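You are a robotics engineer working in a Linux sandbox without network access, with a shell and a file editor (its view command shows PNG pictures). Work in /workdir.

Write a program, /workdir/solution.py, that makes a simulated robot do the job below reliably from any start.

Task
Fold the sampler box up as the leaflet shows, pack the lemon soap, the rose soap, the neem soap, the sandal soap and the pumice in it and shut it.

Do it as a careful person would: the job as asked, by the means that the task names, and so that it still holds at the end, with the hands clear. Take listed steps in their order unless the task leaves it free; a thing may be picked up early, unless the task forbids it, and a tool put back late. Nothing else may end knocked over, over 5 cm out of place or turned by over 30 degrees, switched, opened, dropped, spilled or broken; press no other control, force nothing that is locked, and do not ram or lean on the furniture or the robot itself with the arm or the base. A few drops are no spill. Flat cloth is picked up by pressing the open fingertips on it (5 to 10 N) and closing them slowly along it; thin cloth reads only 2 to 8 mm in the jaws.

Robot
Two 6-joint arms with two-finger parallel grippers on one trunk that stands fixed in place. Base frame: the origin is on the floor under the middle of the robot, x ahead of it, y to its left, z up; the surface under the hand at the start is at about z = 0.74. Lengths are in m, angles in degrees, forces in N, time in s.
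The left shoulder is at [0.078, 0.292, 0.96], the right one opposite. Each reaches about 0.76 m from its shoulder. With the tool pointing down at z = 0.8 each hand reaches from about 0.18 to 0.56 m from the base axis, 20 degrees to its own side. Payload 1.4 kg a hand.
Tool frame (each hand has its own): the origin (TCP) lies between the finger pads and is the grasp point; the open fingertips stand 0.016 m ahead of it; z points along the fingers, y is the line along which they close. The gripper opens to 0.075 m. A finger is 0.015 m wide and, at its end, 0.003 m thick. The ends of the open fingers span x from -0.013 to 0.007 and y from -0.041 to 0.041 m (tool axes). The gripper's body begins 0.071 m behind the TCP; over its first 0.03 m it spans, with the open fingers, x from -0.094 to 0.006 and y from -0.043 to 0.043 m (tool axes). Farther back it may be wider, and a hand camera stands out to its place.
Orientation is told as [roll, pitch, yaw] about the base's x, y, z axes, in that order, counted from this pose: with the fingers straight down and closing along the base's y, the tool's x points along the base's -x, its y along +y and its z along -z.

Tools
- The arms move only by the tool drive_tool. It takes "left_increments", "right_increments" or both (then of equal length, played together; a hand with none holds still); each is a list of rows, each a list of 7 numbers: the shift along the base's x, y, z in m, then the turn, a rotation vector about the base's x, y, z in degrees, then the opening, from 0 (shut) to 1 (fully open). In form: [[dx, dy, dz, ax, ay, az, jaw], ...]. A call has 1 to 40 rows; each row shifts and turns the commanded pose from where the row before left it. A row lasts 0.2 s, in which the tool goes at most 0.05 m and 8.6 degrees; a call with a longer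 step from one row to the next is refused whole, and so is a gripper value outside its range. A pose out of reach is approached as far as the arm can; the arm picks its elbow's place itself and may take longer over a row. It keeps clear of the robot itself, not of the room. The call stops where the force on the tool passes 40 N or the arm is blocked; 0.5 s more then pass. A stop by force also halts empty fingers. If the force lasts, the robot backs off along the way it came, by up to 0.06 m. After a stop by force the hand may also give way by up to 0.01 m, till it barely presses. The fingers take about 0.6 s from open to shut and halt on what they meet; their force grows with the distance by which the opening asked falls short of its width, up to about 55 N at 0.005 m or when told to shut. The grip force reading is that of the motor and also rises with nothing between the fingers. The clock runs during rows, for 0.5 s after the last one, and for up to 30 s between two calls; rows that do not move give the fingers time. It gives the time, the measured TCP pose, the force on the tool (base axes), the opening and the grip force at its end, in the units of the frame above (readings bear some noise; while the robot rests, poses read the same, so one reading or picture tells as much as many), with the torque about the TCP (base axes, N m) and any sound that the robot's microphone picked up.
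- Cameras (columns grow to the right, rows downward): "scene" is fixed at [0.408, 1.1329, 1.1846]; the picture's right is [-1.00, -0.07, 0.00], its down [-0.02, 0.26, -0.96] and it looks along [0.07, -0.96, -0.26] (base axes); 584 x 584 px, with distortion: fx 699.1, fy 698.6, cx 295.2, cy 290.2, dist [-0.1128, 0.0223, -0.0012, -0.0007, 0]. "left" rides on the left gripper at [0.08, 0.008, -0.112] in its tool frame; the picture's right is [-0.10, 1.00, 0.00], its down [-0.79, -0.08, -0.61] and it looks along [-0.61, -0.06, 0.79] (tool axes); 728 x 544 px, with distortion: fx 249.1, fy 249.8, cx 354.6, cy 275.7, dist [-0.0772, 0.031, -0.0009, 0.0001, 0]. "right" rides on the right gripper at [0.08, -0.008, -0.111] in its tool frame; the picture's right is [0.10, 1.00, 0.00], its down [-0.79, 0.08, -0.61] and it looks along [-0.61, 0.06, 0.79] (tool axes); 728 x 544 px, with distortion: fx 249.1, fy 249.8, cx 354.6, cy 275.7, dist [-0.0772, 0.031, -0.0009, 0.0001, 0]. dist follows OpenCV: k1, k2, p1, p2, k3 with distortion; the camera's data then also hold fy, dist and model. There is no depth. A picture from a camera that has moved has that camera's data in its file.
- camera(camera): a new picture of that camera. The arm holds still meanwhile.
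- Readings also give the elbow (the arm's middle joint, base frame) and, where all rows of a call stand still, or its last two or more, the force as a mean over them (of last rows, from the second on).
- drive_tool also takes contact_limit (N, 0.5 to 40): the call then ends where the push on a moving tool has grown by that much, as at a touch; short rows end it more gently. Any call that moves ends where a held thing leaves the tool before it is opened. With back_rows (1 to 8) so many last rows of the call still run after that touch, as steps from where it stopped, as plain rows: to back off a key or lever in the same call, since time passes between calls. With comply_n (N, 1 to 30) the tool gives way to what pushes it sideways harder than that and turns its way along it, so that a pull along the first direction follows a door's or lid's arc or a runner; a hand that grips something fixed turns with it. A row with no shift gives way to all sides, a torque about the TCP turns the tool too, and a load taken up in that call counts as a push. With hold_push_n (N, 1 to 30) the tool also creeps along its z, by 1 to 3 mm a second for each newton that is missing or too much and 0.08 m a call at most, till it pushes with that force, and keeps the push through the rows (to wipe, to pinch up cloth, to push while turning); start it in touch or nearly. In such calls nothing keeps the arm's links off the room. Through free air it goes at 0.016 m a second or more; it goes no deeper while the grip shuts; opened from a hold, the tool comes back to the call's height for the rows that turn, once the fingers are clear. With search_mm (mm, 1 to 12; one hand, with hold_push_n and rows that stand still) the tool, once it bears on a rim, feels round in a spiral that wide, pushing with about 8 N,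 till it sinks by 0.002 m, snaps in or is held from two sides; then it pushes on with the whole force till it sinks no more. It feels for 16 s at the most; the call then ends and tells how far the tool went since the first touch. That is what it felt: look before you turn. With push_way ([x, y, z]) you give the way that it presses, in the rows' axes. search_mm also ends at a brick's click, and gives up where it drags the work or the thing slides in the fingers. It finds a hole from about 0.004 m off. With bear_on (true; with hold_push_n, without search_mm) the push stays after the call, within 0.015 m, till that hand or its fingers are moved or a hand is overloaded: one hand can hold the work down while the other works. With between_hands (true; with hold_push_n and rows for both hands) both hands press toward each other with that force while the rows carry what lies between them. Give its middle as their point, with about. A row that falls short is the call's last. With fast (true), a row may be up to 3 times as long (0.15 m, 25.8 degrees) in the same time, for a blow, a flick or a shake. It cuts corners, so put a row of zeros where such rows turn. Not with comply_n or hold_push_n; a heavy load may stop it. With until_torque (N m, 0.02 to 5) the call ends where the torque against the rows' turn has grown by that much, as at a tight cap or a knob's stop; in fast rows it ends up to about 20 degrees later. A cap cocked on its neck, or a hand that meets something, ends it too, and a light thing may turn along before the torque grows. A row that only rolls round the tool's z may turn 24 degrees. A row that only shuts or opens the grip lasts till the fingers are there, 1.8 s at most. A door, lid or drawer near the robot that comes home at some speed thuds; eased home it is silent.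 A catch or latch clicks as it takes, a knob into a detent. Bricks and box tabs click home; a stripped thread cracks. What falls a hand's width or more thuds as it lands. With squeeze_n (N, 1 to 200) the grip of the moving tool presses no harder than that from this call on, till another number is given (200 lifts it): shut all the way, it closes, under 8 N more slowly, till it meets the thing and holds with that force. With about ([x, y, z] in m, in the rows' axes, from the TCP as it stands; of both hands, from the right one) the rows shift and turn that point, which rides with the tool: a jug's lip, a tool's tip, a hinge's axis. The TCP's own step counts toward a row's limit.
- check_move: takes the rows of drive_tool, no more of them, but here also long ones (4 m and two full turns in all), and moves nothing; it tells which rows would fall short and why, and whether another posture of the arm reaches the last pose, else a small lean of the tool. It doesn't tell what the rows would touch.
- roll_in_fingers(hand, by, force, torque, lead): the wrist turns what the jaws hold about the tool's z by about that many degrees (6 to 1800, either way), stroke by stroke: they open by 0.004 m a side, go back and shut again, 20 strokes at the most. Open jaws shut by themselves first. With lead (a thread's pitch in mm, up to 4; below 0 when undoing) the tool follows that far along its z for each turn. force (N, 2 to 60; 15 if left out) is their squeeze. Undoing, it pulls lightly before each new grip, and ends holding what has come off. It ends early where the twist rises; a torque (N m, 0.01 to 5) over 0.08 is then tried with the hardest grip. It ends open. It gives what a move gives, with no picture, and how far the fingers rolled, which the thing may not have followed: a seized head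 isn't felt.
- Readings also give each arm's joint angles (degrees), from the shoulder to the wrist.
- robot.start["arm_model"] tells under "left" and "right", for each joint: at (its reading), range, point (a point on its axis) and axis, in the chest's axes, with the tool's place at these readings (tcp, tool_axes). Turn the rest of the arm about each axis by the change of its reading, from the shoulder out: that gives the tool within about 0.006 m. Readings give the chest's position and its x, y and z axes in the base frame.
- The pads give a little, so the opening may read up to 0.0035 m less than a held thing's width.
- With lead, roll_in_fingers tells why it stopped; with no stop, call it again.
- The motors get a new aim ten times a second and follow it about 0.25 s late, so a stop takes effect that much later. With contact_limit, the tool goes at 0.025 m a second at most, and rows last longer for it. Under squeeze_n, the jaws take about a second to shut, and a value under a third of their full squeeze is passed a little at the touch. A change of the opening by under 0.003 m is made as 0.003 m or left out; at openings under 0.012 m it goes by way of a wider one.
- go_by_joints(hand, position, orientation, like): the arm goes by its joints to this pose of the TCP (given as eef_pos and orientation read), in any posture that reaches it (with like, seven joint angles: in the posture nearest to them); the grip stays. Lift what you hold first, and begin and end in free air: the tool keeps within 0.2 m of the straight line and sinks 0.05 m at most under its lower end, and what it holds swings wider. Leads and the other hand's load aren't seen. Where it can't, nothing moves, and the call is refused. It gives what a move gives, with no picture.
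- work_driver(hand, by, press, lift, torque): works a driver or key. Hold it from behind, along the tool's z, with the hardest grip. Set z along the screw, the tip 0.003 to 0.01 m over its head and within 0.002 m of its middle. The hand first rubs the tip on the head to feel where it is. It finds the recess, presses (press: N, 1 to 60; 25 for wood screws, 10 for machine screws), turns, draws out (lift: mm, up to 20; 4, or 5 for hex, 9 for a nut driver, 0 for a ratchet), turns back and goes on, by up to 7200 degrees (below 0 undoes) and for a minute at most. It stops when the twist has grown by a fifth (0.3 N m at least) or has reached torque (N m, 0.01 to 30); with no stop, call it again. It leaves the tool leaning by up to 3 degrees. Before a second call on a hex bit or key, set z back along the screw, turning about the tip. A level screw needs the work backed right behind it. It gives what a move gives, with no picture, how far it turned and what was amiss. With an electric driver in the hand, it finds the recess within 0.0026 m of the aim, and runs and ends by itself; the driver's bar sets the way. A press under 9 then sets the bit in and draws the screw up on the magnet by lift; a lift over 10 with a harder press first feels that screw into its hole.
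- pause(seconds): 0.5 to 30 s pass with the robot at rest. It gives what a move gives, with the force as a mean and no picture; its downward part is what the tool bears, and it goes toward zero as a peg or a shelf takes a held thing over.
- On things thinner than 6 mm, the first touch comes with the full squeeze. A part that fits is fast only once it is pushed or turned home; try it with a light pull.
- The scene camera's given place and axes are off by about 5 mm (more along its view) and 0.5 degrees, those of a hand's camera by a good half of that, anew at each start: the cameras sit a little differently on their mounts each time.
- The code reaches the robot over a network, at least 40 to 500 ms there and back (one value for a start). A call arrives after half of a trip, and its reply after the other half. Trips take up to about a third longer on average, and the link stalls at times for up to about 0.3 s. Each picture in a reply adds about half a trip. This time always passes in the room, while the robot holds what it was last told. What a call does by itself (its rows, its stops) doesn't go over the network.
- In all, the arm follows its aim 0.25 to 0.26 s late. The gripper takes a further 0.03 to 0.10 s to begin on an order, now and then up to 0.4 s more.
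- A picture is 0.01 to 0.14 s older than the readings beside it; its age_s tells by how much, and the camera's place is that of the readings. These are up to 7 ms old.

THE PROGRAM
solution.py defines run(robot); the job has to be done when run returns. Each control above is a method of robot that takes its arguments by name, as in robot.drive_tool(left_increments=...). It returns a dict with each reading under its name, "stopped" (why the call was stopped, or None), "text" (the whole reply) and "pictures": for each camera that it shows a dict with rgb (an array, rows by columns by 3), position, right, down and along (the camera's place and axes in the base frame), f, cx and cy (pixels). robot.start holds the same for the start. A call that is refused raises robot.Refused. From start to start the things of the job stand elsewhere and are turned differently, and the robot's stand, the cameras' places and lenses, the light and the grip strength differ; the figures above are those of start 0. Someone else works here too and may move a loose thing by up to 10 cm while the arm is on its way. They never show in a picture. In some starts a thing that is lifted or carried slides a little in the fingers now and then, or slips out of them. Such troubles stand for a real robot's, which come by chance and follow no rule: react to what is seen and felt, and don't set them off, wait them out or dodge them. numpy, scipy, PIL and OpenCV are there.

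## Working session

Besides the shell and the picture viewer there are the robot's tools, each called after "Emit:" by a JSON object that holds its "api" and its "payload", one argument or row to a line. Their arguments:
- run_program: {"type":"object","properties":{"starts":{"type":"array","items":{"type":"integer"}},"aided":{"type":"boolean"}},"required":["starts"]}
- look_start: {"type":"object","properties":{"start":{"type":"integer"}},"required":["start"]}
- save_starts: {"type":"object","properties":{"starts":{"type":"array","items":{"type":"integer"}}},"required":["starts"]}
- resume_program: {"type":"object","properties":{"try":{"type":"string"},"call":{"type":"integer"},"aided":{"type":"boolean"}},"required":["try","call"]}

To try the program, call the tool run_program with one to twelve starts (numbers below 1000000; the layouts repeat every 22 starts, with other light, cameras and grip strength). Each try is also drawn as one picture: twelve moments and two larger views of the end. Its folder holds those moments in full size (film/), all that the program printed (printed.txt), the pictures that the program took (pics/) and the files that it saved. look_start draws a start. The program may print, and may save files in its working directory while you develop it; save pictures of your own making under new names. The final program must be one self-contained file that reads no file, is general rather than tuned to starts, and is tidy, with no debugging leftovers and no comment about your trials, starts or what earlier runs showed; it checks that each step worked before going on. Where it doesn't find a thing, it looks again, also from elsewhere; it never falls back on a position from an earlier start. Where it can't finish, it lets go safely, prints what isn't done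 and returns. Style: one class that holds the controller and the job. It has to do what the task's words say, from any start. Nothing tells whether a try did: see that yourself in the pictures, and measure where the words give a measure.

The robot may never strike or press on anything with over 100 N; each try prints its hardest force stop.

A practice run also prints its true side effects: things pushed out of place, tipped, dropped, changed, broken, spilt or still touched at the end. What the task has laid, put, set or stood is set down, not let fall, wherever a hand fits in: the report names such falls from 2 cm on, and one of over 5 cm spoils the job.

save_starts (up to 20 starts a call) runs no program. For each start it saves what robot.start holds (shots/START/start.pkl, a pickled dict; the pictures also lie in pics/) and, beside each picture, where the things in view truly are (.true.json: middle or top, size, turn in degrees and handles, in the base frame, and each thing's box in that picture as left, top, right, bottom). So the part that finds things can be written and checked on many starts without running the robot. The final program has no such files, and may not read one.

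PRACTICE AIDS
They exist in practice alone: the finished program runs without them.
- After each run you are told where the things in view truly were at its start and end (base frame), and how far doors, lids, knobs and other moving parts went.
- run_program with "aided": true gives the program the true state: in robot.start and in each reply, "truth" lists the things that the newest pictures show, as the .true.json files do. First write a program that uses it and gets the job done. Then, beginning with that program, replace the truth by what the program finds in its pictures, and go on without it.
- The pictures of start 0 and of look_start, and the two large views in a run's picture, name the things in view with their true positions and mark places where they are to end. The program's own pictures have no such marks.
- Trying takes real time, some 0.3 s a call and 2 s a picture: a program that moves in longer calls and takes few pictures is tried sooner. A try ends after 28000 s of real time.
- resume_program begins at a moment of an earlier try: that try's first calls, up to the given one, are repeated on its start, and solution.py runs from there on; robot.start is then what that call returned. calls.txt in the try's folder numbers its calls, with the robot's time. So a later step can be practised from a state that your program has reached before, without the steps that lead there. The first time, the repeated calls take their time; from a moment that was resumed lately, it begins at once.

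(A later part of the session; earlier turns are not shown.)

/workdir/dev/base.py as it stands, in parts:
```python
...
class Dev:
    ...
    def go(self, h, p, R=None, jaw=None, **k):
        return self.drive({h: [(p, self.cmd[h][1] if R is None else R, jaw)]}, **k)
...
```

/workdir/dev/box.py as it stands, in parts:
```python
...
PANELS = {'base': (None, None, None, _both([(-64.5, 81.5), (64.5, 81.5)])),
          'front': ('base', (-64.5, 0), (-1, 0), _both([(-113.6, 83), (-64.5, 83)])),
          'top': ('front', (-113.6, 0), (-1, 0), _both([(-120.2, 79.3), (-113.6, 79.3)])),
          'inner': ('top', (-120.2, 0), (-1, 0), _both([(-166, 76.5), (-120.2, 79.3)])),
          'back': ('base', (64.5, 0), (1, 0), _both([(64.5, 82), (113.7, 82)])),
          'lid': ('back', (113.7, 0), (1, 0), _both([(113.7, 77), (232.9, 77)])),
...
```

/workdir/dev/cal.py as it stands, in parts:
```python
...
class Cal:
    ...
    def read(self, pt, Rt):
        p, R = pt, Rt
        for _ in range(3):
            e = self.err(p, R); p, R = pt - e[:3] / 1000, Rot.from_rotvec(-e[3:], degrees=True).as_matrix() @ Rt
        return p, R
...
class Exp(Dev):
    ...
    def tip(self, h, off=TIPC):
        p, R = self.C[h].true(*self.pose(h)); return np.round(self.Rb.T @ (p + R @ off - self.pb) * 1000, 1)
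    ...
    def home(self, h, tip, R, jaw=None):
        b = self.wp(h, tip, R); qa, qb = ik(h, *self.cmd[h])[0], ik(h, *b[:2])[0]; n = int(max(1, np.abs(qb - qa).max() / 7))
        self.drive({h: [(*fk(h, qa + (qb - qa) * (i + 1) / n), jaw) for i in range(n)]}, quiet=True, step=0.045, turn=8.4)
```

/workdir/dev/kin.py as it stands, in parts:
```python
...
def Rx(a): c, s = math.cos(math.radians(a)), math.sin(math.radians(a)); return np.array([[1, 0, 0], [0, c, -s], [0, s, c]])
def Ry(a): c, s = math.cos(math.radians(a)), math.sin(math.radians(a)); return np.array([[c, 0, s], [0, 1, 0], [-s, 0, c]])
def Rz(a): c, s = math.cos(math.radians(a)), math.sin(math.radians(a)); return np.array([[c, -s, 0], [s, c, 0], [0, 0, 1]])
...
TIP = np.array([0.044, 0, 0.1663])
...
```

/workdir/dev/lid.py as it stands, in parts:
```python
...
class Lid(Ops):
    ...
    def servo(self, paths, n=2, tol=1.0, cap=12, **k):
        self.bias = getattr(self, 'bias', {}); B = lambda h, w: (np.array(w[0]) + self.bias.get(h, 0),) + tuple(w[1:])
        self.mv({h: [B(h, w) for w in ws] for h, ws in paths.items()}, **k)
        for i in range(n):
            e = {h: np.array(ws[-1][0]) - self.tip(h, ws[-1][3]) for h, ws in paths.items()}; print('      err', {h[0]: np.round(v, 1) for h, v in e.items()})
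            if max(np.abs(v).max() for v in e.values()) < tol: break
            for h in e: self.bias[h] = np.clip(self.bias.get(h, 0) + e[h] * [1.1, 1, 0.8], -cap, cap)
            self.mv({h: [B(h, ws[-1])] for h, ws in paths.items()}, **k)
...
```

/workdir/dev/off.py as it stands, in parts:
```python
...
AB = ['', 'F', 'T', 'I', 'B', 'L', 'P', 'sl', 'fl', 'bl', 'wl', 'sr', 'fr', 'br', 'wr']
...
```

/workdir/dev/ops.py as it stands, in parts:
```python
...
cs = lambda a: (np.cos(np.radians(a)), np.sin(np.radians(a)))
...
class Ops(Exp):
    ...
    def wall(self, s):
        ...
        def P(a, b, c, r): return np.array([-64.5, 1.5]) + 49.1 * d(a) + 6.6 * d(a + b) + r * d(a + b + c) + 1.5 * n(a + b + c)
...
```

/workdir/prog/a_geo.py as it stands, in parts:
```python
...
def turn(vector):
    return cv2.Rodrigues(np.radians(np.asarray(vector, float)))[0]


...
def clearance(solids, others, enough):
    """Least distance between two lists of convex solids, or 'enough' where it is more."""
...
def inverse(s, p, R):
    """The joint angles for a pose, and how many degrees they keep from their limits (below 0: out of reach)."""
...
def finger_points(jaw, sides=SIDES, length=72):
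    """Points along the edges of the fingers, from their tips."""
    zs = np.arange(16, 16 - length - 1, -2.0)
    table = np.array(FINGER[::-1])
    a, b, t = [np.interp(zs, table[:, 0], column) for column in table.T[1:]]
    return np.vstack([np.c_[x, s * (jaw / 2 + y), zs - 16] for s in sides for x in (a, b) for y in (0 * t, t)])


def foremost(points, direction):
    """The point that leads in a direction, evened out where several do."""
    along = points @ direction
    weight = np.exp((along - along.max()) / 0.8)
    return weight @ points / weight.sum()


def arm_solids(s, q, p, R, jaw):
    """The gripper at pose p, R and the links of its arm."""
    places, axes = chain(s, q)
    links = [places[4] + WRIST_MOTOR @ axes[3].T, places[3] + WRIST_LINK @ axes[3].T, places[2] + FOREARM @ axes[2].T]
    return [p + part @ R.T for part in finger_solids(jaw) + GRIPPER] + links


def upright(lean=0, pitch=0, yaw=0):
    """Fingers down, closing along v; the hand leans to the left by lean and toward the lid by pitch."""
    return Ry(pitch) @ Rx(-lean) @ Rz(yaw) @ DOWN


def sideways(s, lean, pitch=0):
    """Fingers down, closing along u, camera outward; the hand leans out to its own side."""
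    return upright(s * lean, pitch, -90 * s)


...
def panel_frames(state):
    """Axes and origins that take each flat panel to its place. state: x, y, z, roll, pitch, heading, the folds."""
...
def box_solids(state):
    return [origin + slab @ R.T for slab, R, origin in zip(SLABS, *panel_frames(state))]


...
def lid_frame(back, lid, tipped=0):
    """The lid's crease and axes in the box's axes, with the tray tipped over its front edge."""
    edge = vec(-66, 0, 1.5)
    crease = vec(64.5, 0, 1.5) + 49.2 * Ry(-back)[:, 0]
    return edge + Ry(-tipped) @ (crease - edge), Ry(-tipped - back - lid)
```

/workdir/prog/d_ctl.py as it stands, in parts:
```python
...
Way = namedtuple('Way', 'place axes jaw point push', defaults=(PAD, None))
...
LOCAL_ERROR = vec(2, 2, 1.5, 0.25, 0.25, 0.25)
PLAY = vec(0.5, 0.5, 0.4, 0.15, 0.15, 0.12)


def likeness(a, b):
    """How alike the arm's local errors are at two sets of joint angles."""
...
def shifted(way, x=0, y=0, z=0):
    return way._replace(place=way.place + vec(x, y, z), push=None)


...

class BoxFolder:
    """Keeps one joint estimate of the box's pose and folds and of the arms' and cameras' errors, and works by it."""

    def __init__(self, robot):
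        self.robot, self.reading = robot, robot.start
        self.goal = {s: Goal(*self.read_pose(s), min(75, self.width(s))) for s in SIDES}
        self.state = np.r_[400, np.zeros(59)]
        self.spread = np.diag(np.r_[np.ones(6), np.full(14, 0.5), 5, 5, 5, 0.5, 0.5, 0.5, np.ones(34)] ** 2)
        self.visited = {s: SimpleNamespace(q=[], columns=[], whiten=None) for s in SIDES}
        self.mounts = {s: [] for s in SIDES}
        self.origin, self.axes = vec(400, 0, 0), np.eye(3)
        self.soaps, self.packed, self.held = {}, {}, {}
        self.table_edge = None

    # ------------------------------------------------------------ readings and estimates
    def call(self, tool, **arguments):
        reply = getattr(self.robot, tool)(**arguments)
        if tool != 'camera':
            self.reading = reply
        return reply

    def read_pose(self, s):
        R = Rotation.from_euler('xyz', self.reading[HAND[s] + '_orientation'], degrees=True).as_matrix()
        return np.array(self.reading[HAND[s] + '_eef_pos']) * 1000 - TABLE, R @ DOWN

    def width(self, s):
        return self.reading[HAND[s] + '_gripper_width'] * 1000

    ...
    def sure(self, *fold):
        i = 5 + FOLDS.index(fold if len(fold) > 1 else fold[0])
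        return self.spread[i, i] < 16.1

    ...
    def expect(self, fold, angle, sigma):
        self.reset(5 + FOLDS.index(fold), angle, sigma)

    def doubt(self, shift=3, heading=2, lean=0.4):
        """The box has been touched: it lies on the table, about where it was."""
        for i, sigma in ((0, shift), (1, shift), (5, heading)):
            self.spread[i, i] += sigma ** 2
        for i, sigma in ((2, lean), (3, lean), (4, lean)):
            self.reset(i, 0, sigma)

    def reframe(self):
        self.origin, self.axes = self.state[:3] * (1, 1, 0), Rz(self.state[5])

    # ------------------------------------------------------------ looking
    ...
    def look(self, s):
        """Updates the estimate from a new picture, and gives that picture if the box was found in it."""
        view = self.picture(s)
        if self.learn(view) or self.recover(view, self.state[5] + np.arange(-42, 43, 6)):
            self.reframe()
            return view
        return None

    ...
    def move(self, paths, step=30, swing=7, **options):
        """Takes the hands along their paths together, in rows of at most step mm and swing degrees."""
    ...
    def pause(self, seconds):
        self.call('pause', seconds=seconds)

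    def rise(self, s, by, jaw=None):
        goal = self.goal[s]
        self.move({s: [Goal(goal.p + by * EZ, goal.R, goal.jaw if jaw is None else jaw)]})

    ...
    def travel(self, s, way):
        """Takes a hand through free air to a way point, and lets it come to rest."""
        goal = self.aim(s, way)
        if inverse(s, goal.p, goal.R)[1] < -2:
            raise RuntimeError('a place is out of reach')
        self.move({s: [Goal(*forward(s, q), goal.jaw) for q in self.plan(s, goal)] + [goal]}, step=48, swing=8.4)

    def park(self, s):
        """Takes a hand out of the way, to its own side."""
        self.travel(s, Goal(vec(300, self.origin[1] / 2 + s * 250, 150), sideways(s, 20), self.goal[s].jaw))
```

```bash
cd /workdir; cut -c1-200 runs/063_start20/log.txt | head -70; cut -c1-200 runs/070_start20/log.txt; grep -h -o '"text": "[^"]*' runs/070_start20/calls.txt | head -2; head -5 runs/070_start20/calls.txt | cut -c1-300
```

```text
#112 r -5,-82,22 at -6.6,-80.4,21.4 F-2,-0,0   B[404, -82, 742] -91 t0 BW=2
#113 r -50,-82,22 at -50.6,-81.4,20.7 F-0,-1,1   B[360, -84, 742] -91 t0 
#114 r -82,-82,59 at -84.5,-80.4,55.9 F1,0,-1   B[335, -82, 786] -90 t44 BW=-1
#116 l 105,57,158 at 105.7,57.3,159.5 F-2,1,-1   B[335, -82, 786] -90 t44 BW=-1
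#117 l 69,57,185 at 72.0,57.2,182.8 F3,-0,-0   B[337, -81, 788] -90 t44 L=9 LF=1
#118 l 21,57,195 at 24.1,57.3,193.7 F2,-2,-0   B[335, -81, 787] -89 t44 L=11 LF=1
#121 l 64,57,103 at 63.4,56.7,103.4 F-1,-1,1   B[343, -84, 743] -91 t2 BW=73 L=15 LF=1
#122 l 37,57,95 at 34.4,55.6,94.0 F1,-1,1   B[346, -84, 742] -91 t0 BW=79 L=42 LF=1
#123 pause 3 B[346, -83, 742] -91 t0 BW=79 L=42 LF=1
#124 l 88,57,97 at 86.4,56.8,97.3 F-2,1,-0   B[355, -85, 743] -91 t1 BW=58 L=30 LF=1
   lid True [84. -0. 46.] abs 90 yaw 0.4 B[355, -85, 743] -91 t1 BW=58 L=30 LF=1
#127 r 85,-89,108 at 83.7,-88.2,106.4 F2,-0,-0   B[355, -85, 743] -91 t1 BW=58 L=30 LF=1
#128 r 85,-89,108 at 84.0,-87.7,106.7 F1,-1,0   B[354, -85, 743] -91 t1 BW=58 L=30 LF=1
#129 r 76,-74,107 at 75.5,-73.7,106.1 F-0,-2,1   B[356, -83, 743] -91 t1 BW=59 L=30 LF=1 RLW=104
#130 pause 3 B[356, -83, 743] -91 t1 BW=59 L=30 LF=1 RLW=104
#131 r 77,-83,107 at 76.9,-82.8,106.6 F0,1,0   B[356, -84, 743] -91 t1 BW=59 L=30 LF=1 RLW=62
#132 r 47,-148,107 at 46.8,-147.9,105.7 F-1,0,-0   B[356, -84, 743] -91 t1 BW=59 L=30 LF=1 RLW=58
#134 r 68,-46,107 at 63.5,-47.6,104.1 F1,-2,-1   B[358, -80, 742] -90 t1 BW=58 L=32 LF=1 RLW=137
#135 r 84,-46,107 at 83.6,-47.3,104.0 F1,-3,0   B[355, -79, 742] -91 t0 BW=59 L=31 LF=1 RLW=172
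#136 pause 4 B[355, -79, 742] -91 t0 BW=59 L=31 LF=1 RLW=172
   w 0.0055
#137 r 64,-62,107 at 62.2,-62.9,104.6 F-2,-1,1   B[357, -81, 742] -90 t0 BW=59 L=31 LF=1 RLW=121
#138 r 60,-81,107 at 59.9,-80.5,105.4 F0,1,0   B[356, -81, 742] -90 t0 BW=59 L=31 LF=1 RLW=101
#139 r 60,-100,107 at 59.7,-99.3,107.1 F-1,0,0   B[356, -81, 742] -90 t0 BW=59 L=31 LF=1 RLW=101
#140 r 88,-140,109 at 88.1,-138.9,109.5 F-2,1,1   B[356, -81, 742] -90 t0 BW=59 L=31 LF=1 RLW=101
#143 r 88,-38,176 at 87.4,-38.6,174.9 F0,-1,0   B[356, -82, 742] -90 t0 BW=59 L=31 RLW=101
#145 l 88,89,107 at 86.8,88.4,108.1 F-0,-0,1   B[355, -81, 742] -91 t0 BW=59 L=31 RLW=101
#146 l 76,74,107 at 75.6,74.0,107.7 F-2,4,2   B[356, -84, 742] -91 t0 BW=58 LLW=104 L=32 RLW=101
#147 pause 3 B[356, -84, 742] -91 t0 BW=58 LLW=105 L=32 RLW=101
#148 l 77,83,107 at 77.8,82.5,108.6 F-0,0,-0   B[355, -83, 742] -90 t0 BW=59 LLW=62 L=31 RLW=101
#149 l 47,148,107 at 46.2,148.2,108.3 F-0,-1,2   B[351, -82, 742] -91 t0 BW=59 LLW=59 L=29 LF=2 RLW=101
#151 l 68,46,107 at 63.0,47.6,106.7 F-2,3,1   B[347, -91, 743] -91 t1 BW=52 LLW=136 L=33 LF=5 RLW=101
#152 l 84,46,107 at 83.8,47.9,106.5 F1,3,1   B[351, -91, 743] -90 t1 BW=54 LLW=172 L=36 LF=1 RLW=101
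#153 pause 4 B[352, -92, 743] -90 t1 BW=54 LLW=172 L=36 RLW=101
   w 0.0053
#154 l 64,62,107 at 63.0,61.8,106.8 F2,-0,-0   B[352, -87, 743] -91 t1 BW=55 LLW=123 L=33 LF=3 RLW=101
#155 l 60,81,107 at 60.0,80.2,106.6 F1,-1,0   B[352, -86, 743] -91 t1 BW=55 LLW=101 L=32 LF=3 RLW=101
#156 l 60,100,107 at 59.3,99.9,106.4 F2,-0,0   B[351, -85, 743] -91 t1 BW=55 LLW=101 L=32 LF=3 RLW=101
#157 l 88,140,109 at 87.5,139.0,107.0 F3,-0,-0   B[351, -85, 743] -91 t1 BW=55 LLW=101 L=32 LF=3 RLW=101
#158 l 96,55,70 at 95.0,55.2,71.6 F-1,1,0   B[351, -85, 743] -91 t1 BW=55 LLW=101 L=32 LF=3 RLW=101
#159 r 151,-38,138 at 150.1,-35.3,138.0 F-4,-2,5 l 117,55,53 at 120.9,56.0,52.9 F0,1,-1   B[362, -80, 744] -89 t2 BW=34 LLW=101 L=31 LF=99 RLW=101
#160 pause 3 B[362, -80, 744] -89 t2 BW=34 LLW=101 L=31 LF=99 RLW=101
#161 r 156,-38,145 at 156.8,-37.3,144.4 F-1,-0,2 l 117,55,53 at 118.4,55.3,52.5 F-0,0,0   B[360, -81, 742] -90 t0 BW=38 LLW=101 L=22 LF=64 RLW=101
   REACH right [162.8701 -81.0963 202.1815] [  7.  50.  41.  86.  53. -82.]
#162 r 163,-81,202 at 162.9,-80.3,202.7 F-3,-1,-1   B[359, -81, 741] -90 t0 BW=38 LLW=101 L=21 LF=56 RLW=101
#163 l 138,130,75 at 137.6,129.1,75.0 F3,0,-1   B[359, -81, 741] -90 t0 BW=38 LLW=101 L=20 LF=56 RLW=101
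   lid True [102.   5.  32.] abs 57 yaw 1.0 B[359, -81, 741] -90 t0 BW=38 LLW=101 L=20 LF=56 RLW=101
#176 lemon soap 0.0337 [28. -1. 12.] 1.0 B[359, -81, 741] -90 t0 BW=38 L=20
#186 pumice 0.0337 [28. 44. 12.] -179.0 B[359, -81, 741] -90 t0 BW=38 LLW=101 L=20
#197 sandal soap 0.0337 [ 24. -40.  12.] 0.0 B[359, -80, 741] -90 t0 BW=38 L=20 RLW=101
#207 rose soap 0.0517 [-27. -28.  12.] 90.0 B[359, -80, 741] -90 t0 
#220 neem soap 0.0517 [-24.  32.  12.] 90.0 B[359, -80, 741] -90 t0 
   lid False [103.   0.  32.] abs 57 yaw -0.0 B[359, -80, 741] -90 t0 LLW=101 RLW=101
#225 l 169,0,162 at 168.5,-0.7,162.8 F-3,2,-0   B[359, -80, 741] -90 t0 BW=38 LLW=101 L=20 LF=56 RLW=101
#226 l 80,0,179 at 79.2,-0.6,178.5 F3,-2,2   B[359, -80, 741] -90 t0 BW=56 LLW=101 L=30 LF=65 RLW=101
#227 l 9,0,165 at 9.2,-0.4,164.2 F2,-1,1   B[359, -80, 741] -90 t0 BW=75 LLW=101 L=38 LF=64 RLW=101
#228 l -32,0,132 at -33.3,-0.3,130.9 F0,-2,2   B[359, -80, 741] -90 t0 LLW=101 L=53 LF=66 RLW=101
#232 l -52,0,108 at -52.3,-0.5,108.2 F2,-2,1 r 73,0,38 at 71.9,-0.9,36.2 F2,0,-1   B[359, -80, 741] -90 t0 BW=88 L=60 LF=65 RLW=101
#233 l -54,0,93 at -55.6,1.0,92.8 F-2,-1,2 r 71,0,38 at 71.1,-1.0,36.1 F1,0,-0   B[359, -80, 741] -90 t0 BW=89 L=65 LF=69 RLW=101
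#234 l -52,0,81 at -54.1,1.1,81.1 F-2,-1,1 r 70,0,38 at 70.1,-1.3,36.0 F2,-0,0   B[359, -80, 741] -90 t0 BW=89 L=70 LF=84 RLW=101
#235 l -55,0,66 at -57.4,-2.8,69.2 F-4,0,4 r 70,0,38 at 71.9,-1.5,35.8 F4,-0,2   B[359, -80, 741] -90 t0 BW=87 L=74 LF=83 RLW=101
#236 l -56,0,54 at -55.5,-4.2,57.0 F-2,-1,2 r 70,0,38 at 72.0,-1.5,35.9 F1,-0,1   B[360, -80, 741] -91 t0 BW=88 L=72 LF=96 RLW=100
#238 l -66,0,54 at -66.2,-1.9,55.3 F0,-1,0 r 70,0,38 at 73.0,-1.5,36.3 F1,-0,0   B[357, -78, 742] -92 t0 BW=84 L=42 LF=56 RLW=100
#239 l -38,0,100 at -39.4,1.0,101.2 F-1,1,-0   B[349, -77, 741] -92 t0 BW=74 L=42 LF=56 RLW=100
#240 l -42,0,54 at -51.3,11.5,45.8 F-1,1,1   B[345, -73, 741] -95 t0 BW=68 L=57 LF=86
[]
#241 l -42,0,110 at -42.4,1.4,108.3 F0,-1,-1 r 90,0,38 at 91.9,-1.2,37.0 F-2,-0,1   B[345, -73, 741] -95 t0 BW=58 L=46 LF=56 RLW=100
#242 l -42,200,130 at -41.5,200.8,129.8 F-0,-1,1 r 90,-200,130 at 90.7,-201.0,126.3 F-2,-1,0   B[345, -73, 741] -95 t0 LLW=101 L=40 LF=56 RLW=100
#243 pause 5 B[345, -73, 741] -95 t0 LLW=101 L=40 LF=56 RLW=100
   lid True [83. -3. 38.] abs 88 yaw -5.7 B[345, -73, 741] -95 t0 LBE=88 LLW=101 LS=90 L=40 LF=56 RBE=90 RLW=100 RS=91
#225 l 167,12,168 at 165.8,11.5,168.5 F-3,2,-1   B[359, -80, 741] -90 t0 BW=38 LLW=101 L=20 LF=56 RLW=101
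#226 l -48,12,128 at -48.9,11.6,128.4 F1,0,2   B[359, -80, 741] -90 t0 LLW=101 L=44 LF=70 RLW=101
#228 r 38,-42,84 at 39.9,-42.4,82.9 F-1,1,-0   B[359, -80, 741] -90 t0 BW=90 LLW=101 L=45 LF=67 RLW=101
#229 r 31,-42,76 at 34.3,-41.1,74.9 F1,-0,4   B[359, -80, 741] -90 t0 BW=90 LLW=101 L=57 LF=56 RLW=101
      err {'r': array([-2.8, -0.9,  1.2])}
#230 r 28,-43,77 at 31.5,-41.9,75.3 F2,0,1   B[356, -81, 741] -91 t0 BW=90 LLW=101 L=58 LF=56 RLW=101
#231 l -34,20,100 at -34.7,20.8,101.1 F0,0,2   B[356, -81, 741] -91 t0 BW=90 LLW=101 L=58 LF=56 RLW=101
#232 l -34,20,92 at -36.1,19.8,93.0 F1,0,1   B[356, -81, 741] -91 t0 BW=90 LLW=101 L=61 LF=56 RLW=101
#233 r 84,20,38 at 84.7,16.8,35.5 F1,-1,0   B[352, -85, 741] -90 t0 BW=90 LLW=101 L=65 LF=56
#234 r 72,20,38 at 70.6,18.2,34.5 F1,0,-1   B[352, -85, 741] -90 t0 BW=90 LLW=101 L=64 LF=56
#236 l -26,20,81 at -30.9,23.8,79.1 F-3,-2,0 r 71,20,38 at 67.8,18.8,35.0 F4,0,-0   B[353, -85, 741] -90 t0 BW=86 LLW=101 L=72 LF=93
      err {'l': array([ 4.7, -3.8,  2.4]), 'r': array([3.2, 1.2, 3. ])}
#237 l -21,16,83 at -25.3,18.9,81.3 F-4,3,2 r 75,21,40 at 72.6,20.5,37.8 F2,-2,-2   B[358, -88, 741] -87 t0 BW=85 LLW=101 L=71 LF=94
#239 l -32,20,62 at -31.2,17.4,66.6 F-2,-1,2 r 71,20,38 at 72.2,20.0,37.0 F3,1,3   B[359, -88, 741] -88 t0 BW=86 LLW=101 L=78 LF=93
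#241 l -37,20,60 at -35.2,20.3,60.1 F-0,0,2 r 71,20,38 at 72.0,20.3,37.0 F0,0,0   B[358, -88, 741] -88 t0 BW=87 LLW=100 L=83 LF=93
#242 l -43,20,53 at -48.8,26.8,46.4 F1,-1,3   B[357, -87, 741] -88 t0 BW=88 LLW=100 L=95 LF=85
[]
#243 pause 6 B[357, -87, 741] -88 t0 BW=88 LLW=100 L=95 LF=85
#245 r 90,20,38 at 90.8,19.9,37.0 F-2,0,-0   B[357, -87, 741] -88 t0 BW=88 LLW=100 L=96 LF=84
#246 l -42,20,69 at -44.4,19.6,69.1 F0,-1,-1   B[357, -87, 741] -88 t0 BW=88 LLW=100 L=96 LF=84
#247 l -42,20,139 at -45.0,20.1,137.4 F-1,0,-1   B[357, -87, 741] -88 t0 BW=88 LLW=100 L=96 RLW=100
#248 pause 10 B[357, -87, 741] -88 t0 BW=88 IW=98 LBE=90 LLW=100 LS=90 L=96 RBE=90 RLW=100 WT=81
   lid True [65. -4. 50.] abs -177 yaw 2.9 B[357, -87, 741] -88 t0 BW=88 IW=98 LBE=90 LLW=100 LS=90 L=96 RBE=90 RLW=100 WT=81
1 3.7 s drive_tool
2 8.3 s drive_tool
3 9.7 s drive_tool
4 11.4 s drive_tool
5 14.8 s drive_tool
```

```bash
cd /workdir
cat > prog/f_tray.py <<'E'
    # ------------------------------------------------------------ the tray

    def hold_down(self, s, v):
        """Presses the base to the table with a shut hand. Gives its goal as a function of the side force to bear."""
        way = Way(vec(0, v, 2), sideways(s, 30), 0, vec(4, 0, 16))
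        self.park(-s)
        self.approach(s, shifted(way, z=80))
        self.move({s: [shifted(way, z=18), shifted(way, z=1)]})
        spot = self.aim(s, way)

        def brace(force=0, down=20):
            return self.pushing(s, spot, (0, force, -down), way.point)

        self.move({s: [brace(-2 * s)]}, step=6)
        self.doubt(1.5, 1)
        return brace

    def unhold(self, s, brace):
        self.move({s: [brace(down=0)]}, step=10)
        self.rise(s, 85)

    def raise_side(self, s):
        """Pries a side wall up by its edge, folds it far over and lets it spring back to upright."""
        def at(v, z, lean=0, inward=0, up=0):
            return Way(vec(0, s * v, z), upright(s * lean), 0, vec(-2, -s * 2.5, 16), (0, -s * inward, up))

        def edge(a, lean, inward=0, up=0, below=0, r=49):
            c, n = cs(a)
            return at(81.5 + r * c + 1.5 * n, 1.5 + r * n - 1.5 * c - below, lean, inward, up)

        def face(a, force=0):
            return edge(a, 20, force * cs(a)[1], force * cs(a)[0], r=38)

        brace, start = self.hold_down(-s, -s * 25), self.angle('side', s)
        self.approach(s, at(142, 35 + 49 * cs(start)[1]))
        self.expect(('side', s), 90, 32)
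        for end in SIDES:
            self.expect(('ear', s, end), -25, 14)
        if start < 6:
            self.move({s: [at(136, 20), at(136, 5)]})
            self.move({s: [at(134, -1)]}, step=4)
            self.move({s: [at(130.5, 0, 0, 3, -2), at(130.5, 0, 0, 11, -3)], -s: [brace(), brace(9 * s)]}, step=4)
            self.move({s: [edge(8, -3, 11, 2), edge(15, -6, 11, 2), edge(22, -9, 11, 1), edge(28, -12, 11)]}, step=3)
            slipped = s * self.tip(s)[1] < 112
            self.move({s: [at(138, 16)], -s: [brace()]}, step=10)
            if slipped:
                raise RuntimeError('the finger slid off the edge')
        self.move({s: [at(138, 1.5 + 30 * cs(max(0, start - 8))[1], 10)]}, step=10)
        if start < 40:
            lift = [edge(7, 10, 3, 0, 5)] + [edge(a, 10, 8, 1, 5) for a in (10, 20, 30, 40)]
            self.move({s: lift[max(0, int(start / 10) - 1):], -s: [brace(), brace(6 * s)]}, step=4)
        over = [(50, 10, 6, 0, 5), (60, 10, 5, 0, 6), (75, 10, 4, 0, 8), (85, 15, 4, 0, 11)]
        over = [edge(*row) for row in over if row[0] > start - 12] + [face(a, 4) for a in (100, 112, 124, 136)]
        self.move({s: over, -s: [brace(3 * s)]}, step=6)
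        self.move({s: [face(a, 8) for a in (144, 152, 161)]}, step=3)
        self.pause(8)
        self.move({s: [face(a) for a in (140, 120, 100, 80, 60)] + [at(115, 75, 10)], -s: [brace()]}, step=15)
        self.unhold(-s, brace)
        self.inspect(s)

    def fold_ear(self, s, end):
        """Sweeps an ear round with one finger, then folds it far over between the fingers and lets it spring back."""
        def sweep(a, jaw, z, r, lean=0, twist=0, force=1.5):
            c, n = cs(a)
            along, outward = vec(end * c, -s * n, 0), vec(end * n, s * c, 0)
            R = upright(s * lean, 0, s * twist * (end < 0))
            finger = finger_points(jaw, [-s]) @ R.T
            height = z - finger[0, 2]
            touch = foremost(finger[finger[:, 2] + height < 50], -outward)
            place = vec(end * 61, s * 81.5, 0) + r * along + 1.5 * outward - touch
            return Way(vec(*place[:2], height), R, jaw, TIP, -force * outward)

        def fork(deep, jaw, force=0):
            return Way(vec(end * (front - deep), s * (82 - jaw / 2), 33), upright(), jaw, TIP, (-end * force, 0, 0))

        front = 78 if end < 0 else 66
        brace, start = self.hold_down(-s, -s * 45), self.angle('ear', s, end)
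        rows = [(a, 0, 14, 45, 25, 50, f) for a, f in ((-60, 0), (-45, 0.3), (-30, 0.5), (-15, 0.7), (0, 1), (15, 1.5),
                                                       (30, 1.5))]
        rows += [(45, 0, 20, 42, 20, 50), (60, 20, 30, 40, 10, 35), (75, 52, 33, 40, 0, 15, 2),
                 (90, 58, 33, 40, 0, 0, 2.5), (105, 56, 33, 40, 0, 0, 2.5), (118, 48, 33, 40, 0, 0, 2.5)]
        path = [sweep(*row) for row in rows[max(0, sum(row[0] < min(start, 95) - 14 for row in rows) - 1):]]
        self.approach(s, shifted(path[0], 0, s * 10, 72 - path[0].place[2]))
        self.expect(('ear', s, end), 90, 45)
        self.expect(('side', s), 90, 5)
        self.move({s: [shifted(path[0])]})
        self.move({s: path}, step=7)
        self.move({s: [fork(26, 33.6, 3), fork(30, 28.7, 3)]}, step=5)
        deep = front - end * self.tip(s, TIP)[0]
        self.move({s: [fork(30, 4 + 0.53 * np.clip(deep, 20, 42), 3)]}, step=5)
        self.pause(6)
        self.move({s: [fork(28, 28), fork(20, 38), fork(14, 50)]}, step=12)
        self.rise(s, 45)
        self.unhold(-s, brace)
        self.inspect(s)

    def grip_side(self, s, u, pitch):
        """Pinches a side wall. Gives the hand's goal as a function of how far it tips the tray over its front edge."""
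        way = Way(vec(u, s * 81.5, 23), upright(0, pitch), 34)
        self.park(-s)
        self.approach(s, shifted(way, z=62))
        self.move({s: [way]})
        self.pinch(s, way)
        spot, edge = self.aim(s, way), self.origin + self.axes @ FRONT_EDGE

        def tipping(a, force=(0, 0, 0)):
            R = turn(-a * self.axes[:, 1])
            return self.pushing(s, Goal(edge + R @ (spot.p - edge), R @ spot.R, 0), force)

        return tipping

    def pinch(self, s, way):
        self.move({s: [way._replace(jaw=0)]}, squeeze_n=200)
        if not 1.2 < self.width(s) < 6:
            raise RuntimeError('the fingers missed the card')

    def unpinch(self, s):
        """Opens the fingers where they are and draws them back."""
        goal = Goal(*self.read_pose(s), 32)
        self.move({s: [goal, goal, goal._replace(p=goal.p - 55 * goal.R[:, 2])]}, squeeze_n=200)

    def crease_front(self):
        """Tips the tray over the front crease, so that the front wall comes back with it and stands off the table."""
        s = self.far
        tipping = self.grip_side(s, *FRONT_GRIP)
        self.expect('front', 24, 12)
        self.move({s: [tipping(a, (0, 0, -5)) for a in range(5, 51, 5)]}, step=8)
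        self.pause(4)
        self.move({s: [tipping(a, (0, 0, -3)) for a in range(45, -1, -5)] + [tipping(0, (0, 0, -10))]}, step=8)
        self.unpinch(s)
        self.doubt(8, 3, 1.5)
        self.inspect(-s)

    def lock_front(self):
        """Raises the front wall, rolls its top and the inner wall over the ears and presses the tabs home."""
        s = -self.far

        def outside(a, b, c, r):
            ways = [vec(-cs(t)[0], 0, cs(t)[1]) for t in (a, a + b, a + b + c, a + b + c - 90)]
            return vec(-64.5, s * 42, 1.5) + vec(49.1, 6.6, r, 1.5) @ ways, -ways[3]

        def finger(place, jaw=0, push=None, pitch=0):
            return Way(place, sideways(s, 23, pitch), jaw, vec(3, s * jaw / 2, 16), push)

        def lifting(a, force=2.5):
            place, inward = outside(a, 0, 0, 45.8)
            place = np.maximum(place - (4.7, 0, 13), (-999, -999, 2))
            return finger(place, 0, force * inward, -np.clip((a - 30) / 2, 0, 10))

        def rolling(b, c, jaw=None, pitch=0, force=4):
            place, inward = outside(90, b, c, 33)
            jaw = place[0] + 68 if jaw is None else jaw
            return finger(place - 2.5 * EX * (b + c < 85), jaw, force * inward, pitch)

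        def jaws(u, z, jaw, down=0):
            return Way(vec(u, s * 42, z), sideways(s, 23), jaw, vec(3, 0, 16), (0, 0, -down))

        tipping = self.grip_side(-s, *HOLD_GRIP)
        self.move({-s: [tipping(0, (0, 0, -15))]}, step=8)
        self.doubt(2, 1)
        start = min(self.angle('front'), 55)
        self.approach(s, shifted(lifting(start - 8), -8, 0, 110 - lifting(start - 8).place[2]))
        for fold, angle in (('front', 90), ('top', 80), ('inner', 99)):
            self.expect(fold, angle, 25)
        self.move({s: [lifting(start - 8, 0)]})
        self.move({s: [lifting(a) for a in (*np.linspace(start, 60, 4), 70, 80)] + [rolling(0, 0, 0, -20, 3)]}, step=6)
        self.move({s: [rolling(15, 5, 0, -20), rolling(30, 10, 0, -20), rolling(45, 15, 10, -15),
                       rolling(55, 20, 25, -5), rolling(65, 25, 32)]}, step=5)
        self.move({s: [finger(vec(-26, s * 42, 52), 32, (0, 0, -15)), finger(vec(-26, s * 42, 55), 42, (0, 0, -4), 5),
                       rolling(80, 30, force=5), rolling(85, 40, force=5), rolling(85, 55, force=0),
                       jaws(-54, 20, 31), jaws(-54, 11, 31)]}, step=4)
        for squeeze in (15, 30, 200):
            self.move({s: [jaws(-58, 11, 0)]}, squeeze_n=squeeze)
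        self.move({s: [jaws(-60, 10, 0, 15)]}, step=2)
        for squeeze, z in ((20, 10), (12, 9), (8, 8), (5, 7)):
            self.move({s: [jaws(-60, z, 0, 15)]}, squeeze_n=squeeze)
            if self.clicks >= 2:
                break
        self.move({s: [jaws(-60, 9, 0), jaws(-60, 9, 30), jaws(-60, 90, 30)]}, squeeze_n=200)
        self.unpinch(-s)
        self.doubt(5, 2)
        self.inspect(s)

E
cat > prog/g_lid.py <<'E'
    # ------------------------------------------------------------ the lid

    def lid(self):
        """The lid's crease and axes, in the box's axes, as they are estimated."""
        k = FOLDS.index('lid')
        R, origin = [a[k] for a in panel_frames(self.state)]
        return self.axes.T @ (origin + R @ PANELS[k].crease - self.origin), self.axes.T @ R

    def expect_lid(self, back, lid, sigma, tipped=0):
        """The tray and the lid have been put this way."""
        self.state[:3] = self.origin + self.axes @ (FRONT_EDGE - Ry(-tipped) @ FRONT_EDGE)
        self.doubt(4, 2, 1.5)
        self.state[2], self.state[4] = (FRONT_EDGE - Ry(-tipped) @ FRONT_EDGE)[2], -tipped
        self.expect('back', back, sigma)
        self.expect('lid', lid, sigma)

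    def take_lid(self, s):
        """Tips the tray so that this hand can pinch the lid, and stands the lid upright."""
        back, lid = self.angle('back'), self.angle('lid')
        by_flap = self.angle('wing', s) > 15
        tipped = np.clip(90 - back - lid, 0, 45) if by_flap or back + lid < 45 else 0
        tipping = self.grip_side(-s, *TIP_GRIP)
        self.move({-s: [tipping(a, (0, 0, -1)) for a in np.linspace(0, tipped, 5)]})
        self.expect_lid(back, lid, 3, tipped)

        def grip(frame, jaw=0, out=0, **more):
            if by_flap:
                return flap_grip(s, frame, self.angle('flap'), jaw, out)
            return wing_grip(s, frame, 0, jaw, out - 32, 52, 55, **more)

        self.approach(s, grip(self.lid(), 60, 85, upright_by=20, under=10))
        self.move({s: [grip(self.lid(), 60, upright_by=20, under=10)]})
        back, lid, tipped = self.angle('back'), self.angle('lid'), -self.state[4]
        self.expect('back', 50, 20)
        self.expect('lid', 20, 10)
        if back < 20:
            self.move({s: [grip(lid_frame(back + 10, lid, tipped), 25, upright_by=10)]})
        self.pinch(s, grip(lid_frame(max(back, 20), lid, tipped)))
        self.move({s: [grip(lid_frame(b, lid, tipped)) for b in np.linspace(max(back, 20), 48, 4)]}, step=12)
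        self.unpinch(-s)
        self.travel(-s, Way(vec(-20, -s * 200, 150), sideways(-s, 45, -10), 45))
        self.move({s: [grip(lid_frame(48 + 42 * t, lid, tipped * (1 - t))) for t in np.linspace(0, 1, 6)]})
        self.move({s: [grip(lid_frame(90, a)) for a in np.linspace(lid, 32, 4)]})
        self.pause(3)
        self.move({s: [grip(lid_frame(80, 32)), grip(lid_frame(62, 28))]}, step=15)
        self.expect_lid(59, 30, 3)

    def fold_wing(self, s):
        """Turns a wing in between the fingers, then presses it flat to the lid and lets it spring back to upright."""
        start = self.angle('wing', s)
        if start < 45:
            self.approach(s, wing_grip(s, self.lid(), start, 45, 60))
            frame = self.lid()
            self.expect(('wing', s), 60, 25)
            self.move({s: [wing_grip(s, frame, start, 45)]})
            self.pinch(s, wing_grip(s, frame, start))
            self.move({s: [wing_grip(s, frame, a) for a in np.linspace(start, 105, 9)]})
            self.pause(3)
            self.move({s: [wing_grip(s, frame, 85), wing_grip(s, frame, 62)]}, swing=4)
            self.move({s: [wing_grip(s, frame, *row) for row in ((62, 30), (62, 30), (62, 30, 45), (30, 30, 70))]})
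            self.expect_lid(self.angle('back'), self.angle('lid'), 3)

        def finger(v, n, jaw, force=(0, 0)):
            R = Ry(90) @ sideways(s, 60)
            return on(frame, Way(vec(62, s * v, n), R, jaw, vec(-5, np.sign(R[2, 1]) * jaw / 2, 16),
                                 vec(0, s * force[0], force[1])))

        def face(a, jaw=55, force=0, over=0):
            c, n = cs(a)
            return finger(77 + 28 * c + 1.5 * n, 28 * n + (over - 1.5) * c, jaw, (-force * n, force * c))

        frame = self.lid()
        self.approach(s, finger(135, 22, 55))
        frame = self.lid()
        self.expect(('wing', s), 101, 20)
        self.move({s: [finger(99, 22, 55)]})
        self.move({s: [face(62, 55, 2, 6), face(75, 55, 2, 8), face(90, 55, 2), face(105, 55, 3), face(120, 50, 3),
                       finger(55, 22, 42, (-3, 0)), finger(46, 20, 36, (-2, 0))]}, step=6)
        self.move({s: [finger(46, 14, 22), finger(46, 4, 0)]}, step=4, squeeze_n=200)
        self.pause(4)
        self.move({s: [finger(48, 14, 19), finger(50, 20, 35), face(125, 45)]}, step=4)
        self.move({s: [face(a, 50) for a in (115, 105, 95, 85)]}, step=3)
        self.move({s: [finger(100, 28, 55), finger(140, 28, 55)]})
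        self.expect_lid(self.angle('back'), self.angle('lid'), 3)
        self.look(s)

    def hand_over(self, s):
        """This hand takes the lid by its flap, and the other lets go."""
        self.approach(s, flap_grip(s, self.lid(), 0, 40, 65))
        frame = self.lid()
        self.move({s: [flap_grip(s, frame, 0, 40)]})
        self.pinch(s, flap_grip(s, frame))
        self.move({-s: [wing_grip(-s, frame, 0, jaw, out, 52, 55) for jaw, out in ((30, -32), (30, -32), (30, 55))]})
        self.expect_lid(self.angle('back'), self.angle('lid'), 3)

    def fold_flap(self, s):
        """Turns the flap in between the fingers while the other hand backs the lid, and lets the lid lean back."""
        def frame(t):
            return lid_frame(back + (38 - back) * t, lid + (22 - lid) * t)

        def backing(t, force=0, up=25, v=55, off=1.5):
            R = Ry(90) @ sideways(-s, 60)
            return on(frame(t), Way(vec(up, -s * v, -off), R, 55, vec(-5, -np.sign(R[2, 1]) * 27.5, 16), force * EZ))

        back, lid, start = self.angle('back'), self.angle('lid'), self.angle('flap')
        self.travel(-s, backing(0, 0, 45, 135, 8))
        self.move({-s: [backing(0, 0, 40, 110, 8), backing(0, off=8)]})
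        self.expect('flap', 57, 20)
        steps = np.linspace(0, 1, 9)[1:]
        self.move({s: [flap_grip(s, frame(t), start + (104 - start) * t) for t in steps],
                   -s: [backing(t, 1.2) for t in steps]})
        self.pause(3)
        self.move({s: [flap_grip(s, frame(1), 85), flap_grip(s, frame(1), 64)], -s: [backing(1)]}, swing=4)
        self.move({s: [flap_grip(s, frame(1), 64, 30, out) for out in (0, 0, 60)]})
        self.move({-s: [backing(1, off=8), backing(1, 0, 55, 135, 8)]})
        self.expect_lid(38, 20, 6)

    def fold_lid(self):
        """Stands the back wall up, then folds the wings and the flap in; one hand holds the lid all the while."""
        near, far = -self.far, self.far
        if self.wing_in(near):
            self.take_lid(near)
        else:
            self.take_lid(far)
            self.repeat(lambda: self.wing_in(near), lambda: self.fold_wing(near))
            self.hand_over(near)
        self.repeat(lambda: self.wing_in(far), lambda: self.fold_wing(far))
        self.fold_flap(near)
        self.inspect(far)

    def shut_lid(self):
        """One hand brings the lid over by its flap and steers that inside; the other holds the lid, then the box."""
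        s, tips = self.far, finger_points(0, length=0)

        def pushing(R, place, normal, force, off):
            lead = foremost(tips @ R.T, normal) * (1, 0, 1)
            return Way(place - (1.5 + off) * normal - lead, R, 0, TIP, force * normal)

        def on_flap(back, lid, flap, force=0, off=0):
            crease, L = lid_frame(back, lid)
            F = L @ Ry(-flap)
            return pushing(sideways(s, 45, -12), crease + L @ (119.2, s * 12, 0) + 28 * F[:, 0], F[:, 2], force, off)

        def on_lid(lid, force=0, off=0):
            crease, L = lid_frame(89, lid)
            return pushing(sideways(-s, 48, -3), crease + L @ (42, -s * 42, 0), L[:, 2], force, off)

        def fork(lid, flap, inward=0, down=0, up=0, front=None):
            crease, L = lid_frame(89, lid)
            rear = crease + L @ (78, 0, -1.5)
            front = crease + L @ (119.2 * EX + Ry(-flap) @ (27, 0, -1.5)) if front is None else vec(front, 0, 55)
            span = rear - front
            R = sideways(s, 45, -math.degrees(math.atan2(span[2], span[0])))
            return Way((front + rear) / 2 + (0, s * 20, up), R, min(75, np.linalg.norm(span)), vec(4, 0, 16),
                       (inward, 0, -down))

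        def stop(u, z=38, force=0):
            return Way(vec(u, -s * -20, z), sideways(-s, 35, 3), 0, TIP, (-force, 0, 0))

        self.park(-s)
        back, lid, flap = self.angle('back'), self.angle('lid'), self.angle('flap')
        self.approach(s, shifted(on_flap(back, lid, flap, off=12), 0, s * 100, 20))
        back, lid, flap = self.angle('back'), self.angle('lid'), self.angle('flap')
        self.move({s: [on_flap(back, lid, flap, off=10)]})
        self.move({s: [on_flap(back + (89 - back) * t, lid + (47 - lid) * t, flap + 9 * min(1, 3 * t),
                               1.1 * min(1, 3 * t)) for t in np.linspace(0, 1, 9)]}, step=12)
        self.expect_lid(90, 45, 3)
        self.approach(-s, shifted(on_lid(46, off=12), 20, -s * 100, 20))
        self.move({-s: [on_lid(46, off=12), on_lid(47, 0.5)]}, step=20)
        self.servo({-s: [on_lid(54, 2.3), on_lid(61, 2.4)]}, step=8)
        self.move({s: [on_flap(89, 47, 65, off=10), fork(63, 56, up=30)]})
        self.expect_lid(90, 59, 3)
        self.look(s)
        self.move({s: [fork(63, 56, up=8)]})
        self.move({s: [fork(63, 56, -0.5, 1)]}, step=4)
        self.move({-s: [on_lid(61, off=12), stop(100, 85), stop(88)]})
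        self.move({-s: [stop(72, force=0.5)]}, step=6)
        self.expect('lid', 88, 18)
        self.expect('back', 88, 10)
        self.expect('flap', 85, 15)
        self.servo({s: [fork(63, 68, 0.2, 1), fork(64, 80, 1, 1), fork(64, 92, 2, 1), fork(65, 105, 3.2, 1)],
                    -s: [stop(71, force=force) for force in (0.8, 1.4, 2.3, 3.3)]}, step=4)
        self.move({s: [fork(69, 105, 3.2, 1.5), fork(73, 103, 3.2, 1.5), fork(78, 0, 3.2, 3, front=-54)],
                   -s: [stop(71, force=3.3)]}, step=3)
        self.move({s: [fork(80, 0, 1.5, 3.5, front=-58), fork(82, 0, 0, 3.5, front=-63)],
                   -s: [stop(71, force=1.5)]}, step=1.5)
        self.move({s: [fork(86, 0, 0, 3, front=-69), fork(90, 0, 0, 4, front=-73)]}, step=3)
        self.pause(4)
        self.move({-s: [stop(74), stop(90)]}, step=5)
        self.move({s: [fork(90, 0, front=-74), fork(90, 0, up=15, front=-74)]}, step=3)
        self.rise(s, 70)
        self.rise(-s, 90)
        self.doubt(5, 3)
        self.inspect(s)

E
```

```text
(no output)
```

```bash
cd /workdir; sed -i 's/vec(u, -s \* -20, z)/vec(u, s * 20, z)/' prog/g_lid.py
python3 - <<'E'
p='/workdir/prog/d_ctl.py'; t=open(p).read()
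t=t.replace('''class BoxFolder:
''','''def on(frame, way):
    """A way point given in a frame of its own, in the box's axes."""
    origin, R = frame
    return way._replace(place=origin + R @ way.place, axes=R @ way.axes, push=None if way.push is None else R @ way.push)


def wing_grip(s, frame, fold=0, jaw=0, out=0, along=62, lean=50, upright_by=0, under=0):
    """The hand at a wing that is folded so far; out < -12 takes it over the crease, onto the lid itself."""
    R = Rx(s * fold)
    place = vec(along, s * 77, -under) + R @ (0, s * (12 + out), 0)
    return on(frame, Way(place, R @ Ry(90 - upright_by) @ sideways(s, lean), jaw))


def flap_grip(s, frame, fold=0, jaw=0, out=0):
    R = Ry(90 - fold) @ sideways(s, 38)
    return on(frame, Way(119.2 * EX + Ry(-fold) @ (12, s * 38, 0) - out * R[:, 2], R, jaw))


class BoxFolder:
''')
t=t.replace('''PLAY = vec(0.5, 0.5, 0.4, 0.15, 0.15, 0.12)
''','''PLAY = vec(0.5, 0.5, 0.4, 0.15, 0.15, 0.12)
FRONT_EDGE = vec(-65.5, 0, 1)
FRONT_GRIP, HOLD_GRIP, TIP_GRIP = (-5, 10), (5, 5), (-5, 13)
''')
t=t.replace('''        self.origin, self.axes = self.state[:3] * (1, 1, 0), Rz(self.state[5])
''','''        """Lays the box's axes where the tray stands, or would stand if it weren't tipped over its front edge."""
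        self.axes = Rz(self.state[5])
        self.origin = (self.state[:3] + self.axes @ (Ry(self.state[4]) @ FRONT_EDGE - FRONT_EDGE)) * (1, 1, 0)
''')
t=t.replace('''        if tool != 'camera':
            self.reading = reply
''','''        if tool != 'camera':
            self.reading = reply
        self.clicks += reply['text'].partition('heard:')[2].count('click')
''')
t=t.replace('''        self.table_edge = None
''','''        self.table_edge, self.far, self.clicks = None, 1, 0
''')
t=t.rstrip('\n')+'''

    def servo(self, paths, **options):
        """Moves as move does, then makes up for what the hands fell short under the load."""
        self.move(paths, **options)
        ends = {s: path[-1] for s, path in paths.items()}
        lags = {s: np.clip((way.place - self.tip(s, way.point)) * (1.1, 1, 0.8), -8, 8) for s, way in ends.items()}
        self.move({s: [way._replace(place=way.place + lags[s])] for s, way in ends.items()}, **options)

    def approach(self, s, way):
        """Takes a hand to a way point near its work, and makes sure from there of where the box is."""
        self.travel(s, way)
        origin, heading = self.origin, self.state[5]
        if not self.look(s):
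            raise RuntimeError('the box is not to be seen')
        if np.linalg.norm(self.origin - origin) > 25 or abs(self.state[5] - heading) > 8:
            raise RuntimeError('the box has been moved')

    def inspect(self, s):
        """Looks at the box, first with this hand, until all its folds are known."""
        for hand, u, lean in ((s, 0, 10), (-s, 0, 10), (s, -50, 25), (-s, -50, 25)):
            self.park(-hand)
            self.travel(hand, Way(vec(u, hand * 30, 110), sideways(hand, lean), 75))
            if self.look(hand) and all(self.sure(fold) for fold in FOLDS[1:]):
                return

    def repeat(self, done, step):
        for _ in range(3):
            if not done():
                step()
        if not done():
            raise RuntimeError('a fold does not stay')

    def wing_in(self, s):
        return self.angle('wing', s) > 88

'''
open(p,'w').write(t)
E
cat > dev/dry.py <<'E'
"""offline rehearsal of the real program: reach and clearances. usage: dry.py x0 y0 [heading]"""
exec(open('/workdir/dev/off.py').read())
def reading(P, J):
    r = {'text': '', 'stopped': None}
    for s in SIDES:
        r[HAND[s] + '_eef_pos'] = (P[s][0] + TABLE) / 1000; r[HAND[s] + '_orientation'] = Rotation.from_matrix(P[s][1] @ DOWN).as_euler('xyz', degrees=True); r[HAND[s] + '_gripper_width'] = max(J[s], 3) / 1000
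    return r
class DryRobot:
    def __init__(r):
        r.P = {s: (vec(300, s * 200, 220), DOWN) for s in SIDES}; r.J = {s: 75 for s in SIDES}; r.start = reading(r.P, r.J); r.stats = {}; r.t = 0; r.low = []
    def pause(r, seconds): r.t += seconds; return reading(r.P, r.J)
    def drive_tool(r, left_increments=None, right_increments=None, **k):
        rows = {s: v for s, v in ((1, left_increments), (-1, right_increments)) if v}; f = sys._getframe(1); names = []
        while f: names.append((f.f_code.co_name, f.f_lineno)); f = f.f_back
        free = any(n == 'travel' for n, _ in names); op = next(((n, l) for n, l in names if n in OPS), ('?', 0)); S = r.stats.setdefault(op[0], {})
        def worst(key, v, tag=''):
            if v < S.get(key, (1e9,))[0]: S[key] = (v, f"{op[1] - OPS.get(op[0], 0)}{'t' * free}{tag}")
        for i in range(len(next(iter(rows.values())))):
            r.t += 0.2
            for s in rows: w = np.array(rows[s][i]); r.P[s] = (r.P[s][0] + w[:3] * 1000, turn(w[3:6]) @ r.P[s][1]); r.J[s] = w[6] * 75
            A = {}
            for s in SIDES:
                q, m = inverse(s, *r.P[s]); A[s] = arm_solids(s, q, *r.P[s], r.J[s])
                if s in rows:
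                    worst('reach', m, HAND[s][0] + 'J%d' % (1 + np.minimum(q - JOINT_LOW, JOINT_HIGH - q).argmin())); worst('beam', clearance(A[s], [BEAM], 60), HAND[s][0]); p = np.vstack(A[s][10:]); worst('low', p[:, 2].min(), HAND[s][0])
                    p = np.vstack(A[s]); r.low += list(p[p[:, 2] < 45])
                    if free: worst('box', clearance(A[s], box_solids(r.B.state), 30), HAND[s][0])
            worst('arms', clearance(A[1], A[-1], 70))
        r.t += 0.6; return reading(r.P, r.J)
OPS = {n: getattr(BoxFolder, n).__code__.co_firstlineno for n in 'raise_side fold_ear crease_front lock_front take_lid fold_wing hand_over fold_flap shut_lid inspect'.split()}
class Dry(BoxFolder):
    def look(self, s): self.spread = np.minimum(self.spread, 1); return True
    def pushing(self, s, goal, force, point=PAD): return super().pushing(s, goal, force if PUSH else None, point)
    def pinch(self, s, way): self.move({s: [way._replace(jaw=0)]})
PUSH = True
def rehearse(x, y, h=0, far=None, only=None):
    R = DryRobot(); B = R.B = Dry(R); B.state[[0, 1, 5]] = x, y, h; B.reframe(); B.far = far or (1 if y < 0 else -1)
    def go(f, *a):
        try: f(*a)
        except RuntimeError as e: R.stats.setdefault(f.__name__, {})['ERR'] = (0, str(e))
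    def put(**k):
        for n, v in k.items(): B.state[5 + AB.index(n)] = v
    if only in (None, 'tray'):
        for s in SIDES: go(B.raise_side, s)
        for s in SIDES:
            for e in SIDES: go(B.fold_ear, s, e)
    put(sl=90, sr=90, fl=90, fr=90, bl=90, br=90)
    if only in (None, 'front'): go(B.crease_front); go(B.lock_front)
    put(F=90, T=80, I=99)
    if only in (None, 'lid'): go(B.fold_lid)
    put(B=38, L=20, P=56, wl=101, wr=101)
    if only in (None, 'shut'): go(B.shut_lid)
    return R
def report(R):
    for op, S in R.stats.items(): print(f'  {op:13s}', '  '.join(f'{k} {v:.0f}@{w}' for k, (v, w) in S.items() if v < dict(reach=12, beam=45, low=50, arms=60, box=12, ERR=1)[k]))
if __name__ == '__main__':
    for a in sys.argv[1:]:
        t0 = time.time(); a = a.split(','); R = rehearse(*map(float, a[:3]), only=a[3] if len(a) > 3 else None); print(a, 'robot %.0f s, cpu %.0f s' % (R.t, time.time() - t0)); report(R)
E
python3 dev/dry.py 350,-85,0 380,-85,0
```

```text
['350', '-85', '0'] robot 436 s, cpu 4 s
  raise_side    low 46@20l  box 9@12tr  arms 14@21  ERR 0@the finger slid off the edge
  fold_ear      beam 35@26r  low 44@26r  box 0@16tl  arms 0@33
  inspect       reach 7@4tlJ4  arms 7@3t
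  crease_front  beam 0@7l
  lock_front    beam 0@32r  arms 28@35
  take_lid      reach 1@24trJ6  beam 0@6r  box 3@24tr
  fold_wing     reach 4@4trJ6  arms 0@9
  hand_over     
  fold_flap     low 25@19l
  shut_lid      arms 0@45
['380', '-85', '0'] robot 436 s, cpu 3 s
  raise_side    low 44@20l  arms 14@21  ERR 0@the finger slid off the edge
  fold_ear      reach -36@26lJ4  beam 44@26l  low 44@26r  box 0@16tl  arms 0@33
  inspect       reach -11@4tlJ4  arms 10@3t
  crease_front  reach 8@3tlJ4  beam 1@5l
  lock_front    beam 13@31r  arms 28@35
  take_lid      reach 3@15lJ4  beam 25@6r  box 8@24tr
  fold_wing     reach 6@4trJ6  arms 1@9
  hand_over     reach 11@2trJ4
  fold_flap     low 25@19l
  shut_lid      arms 0@45
```

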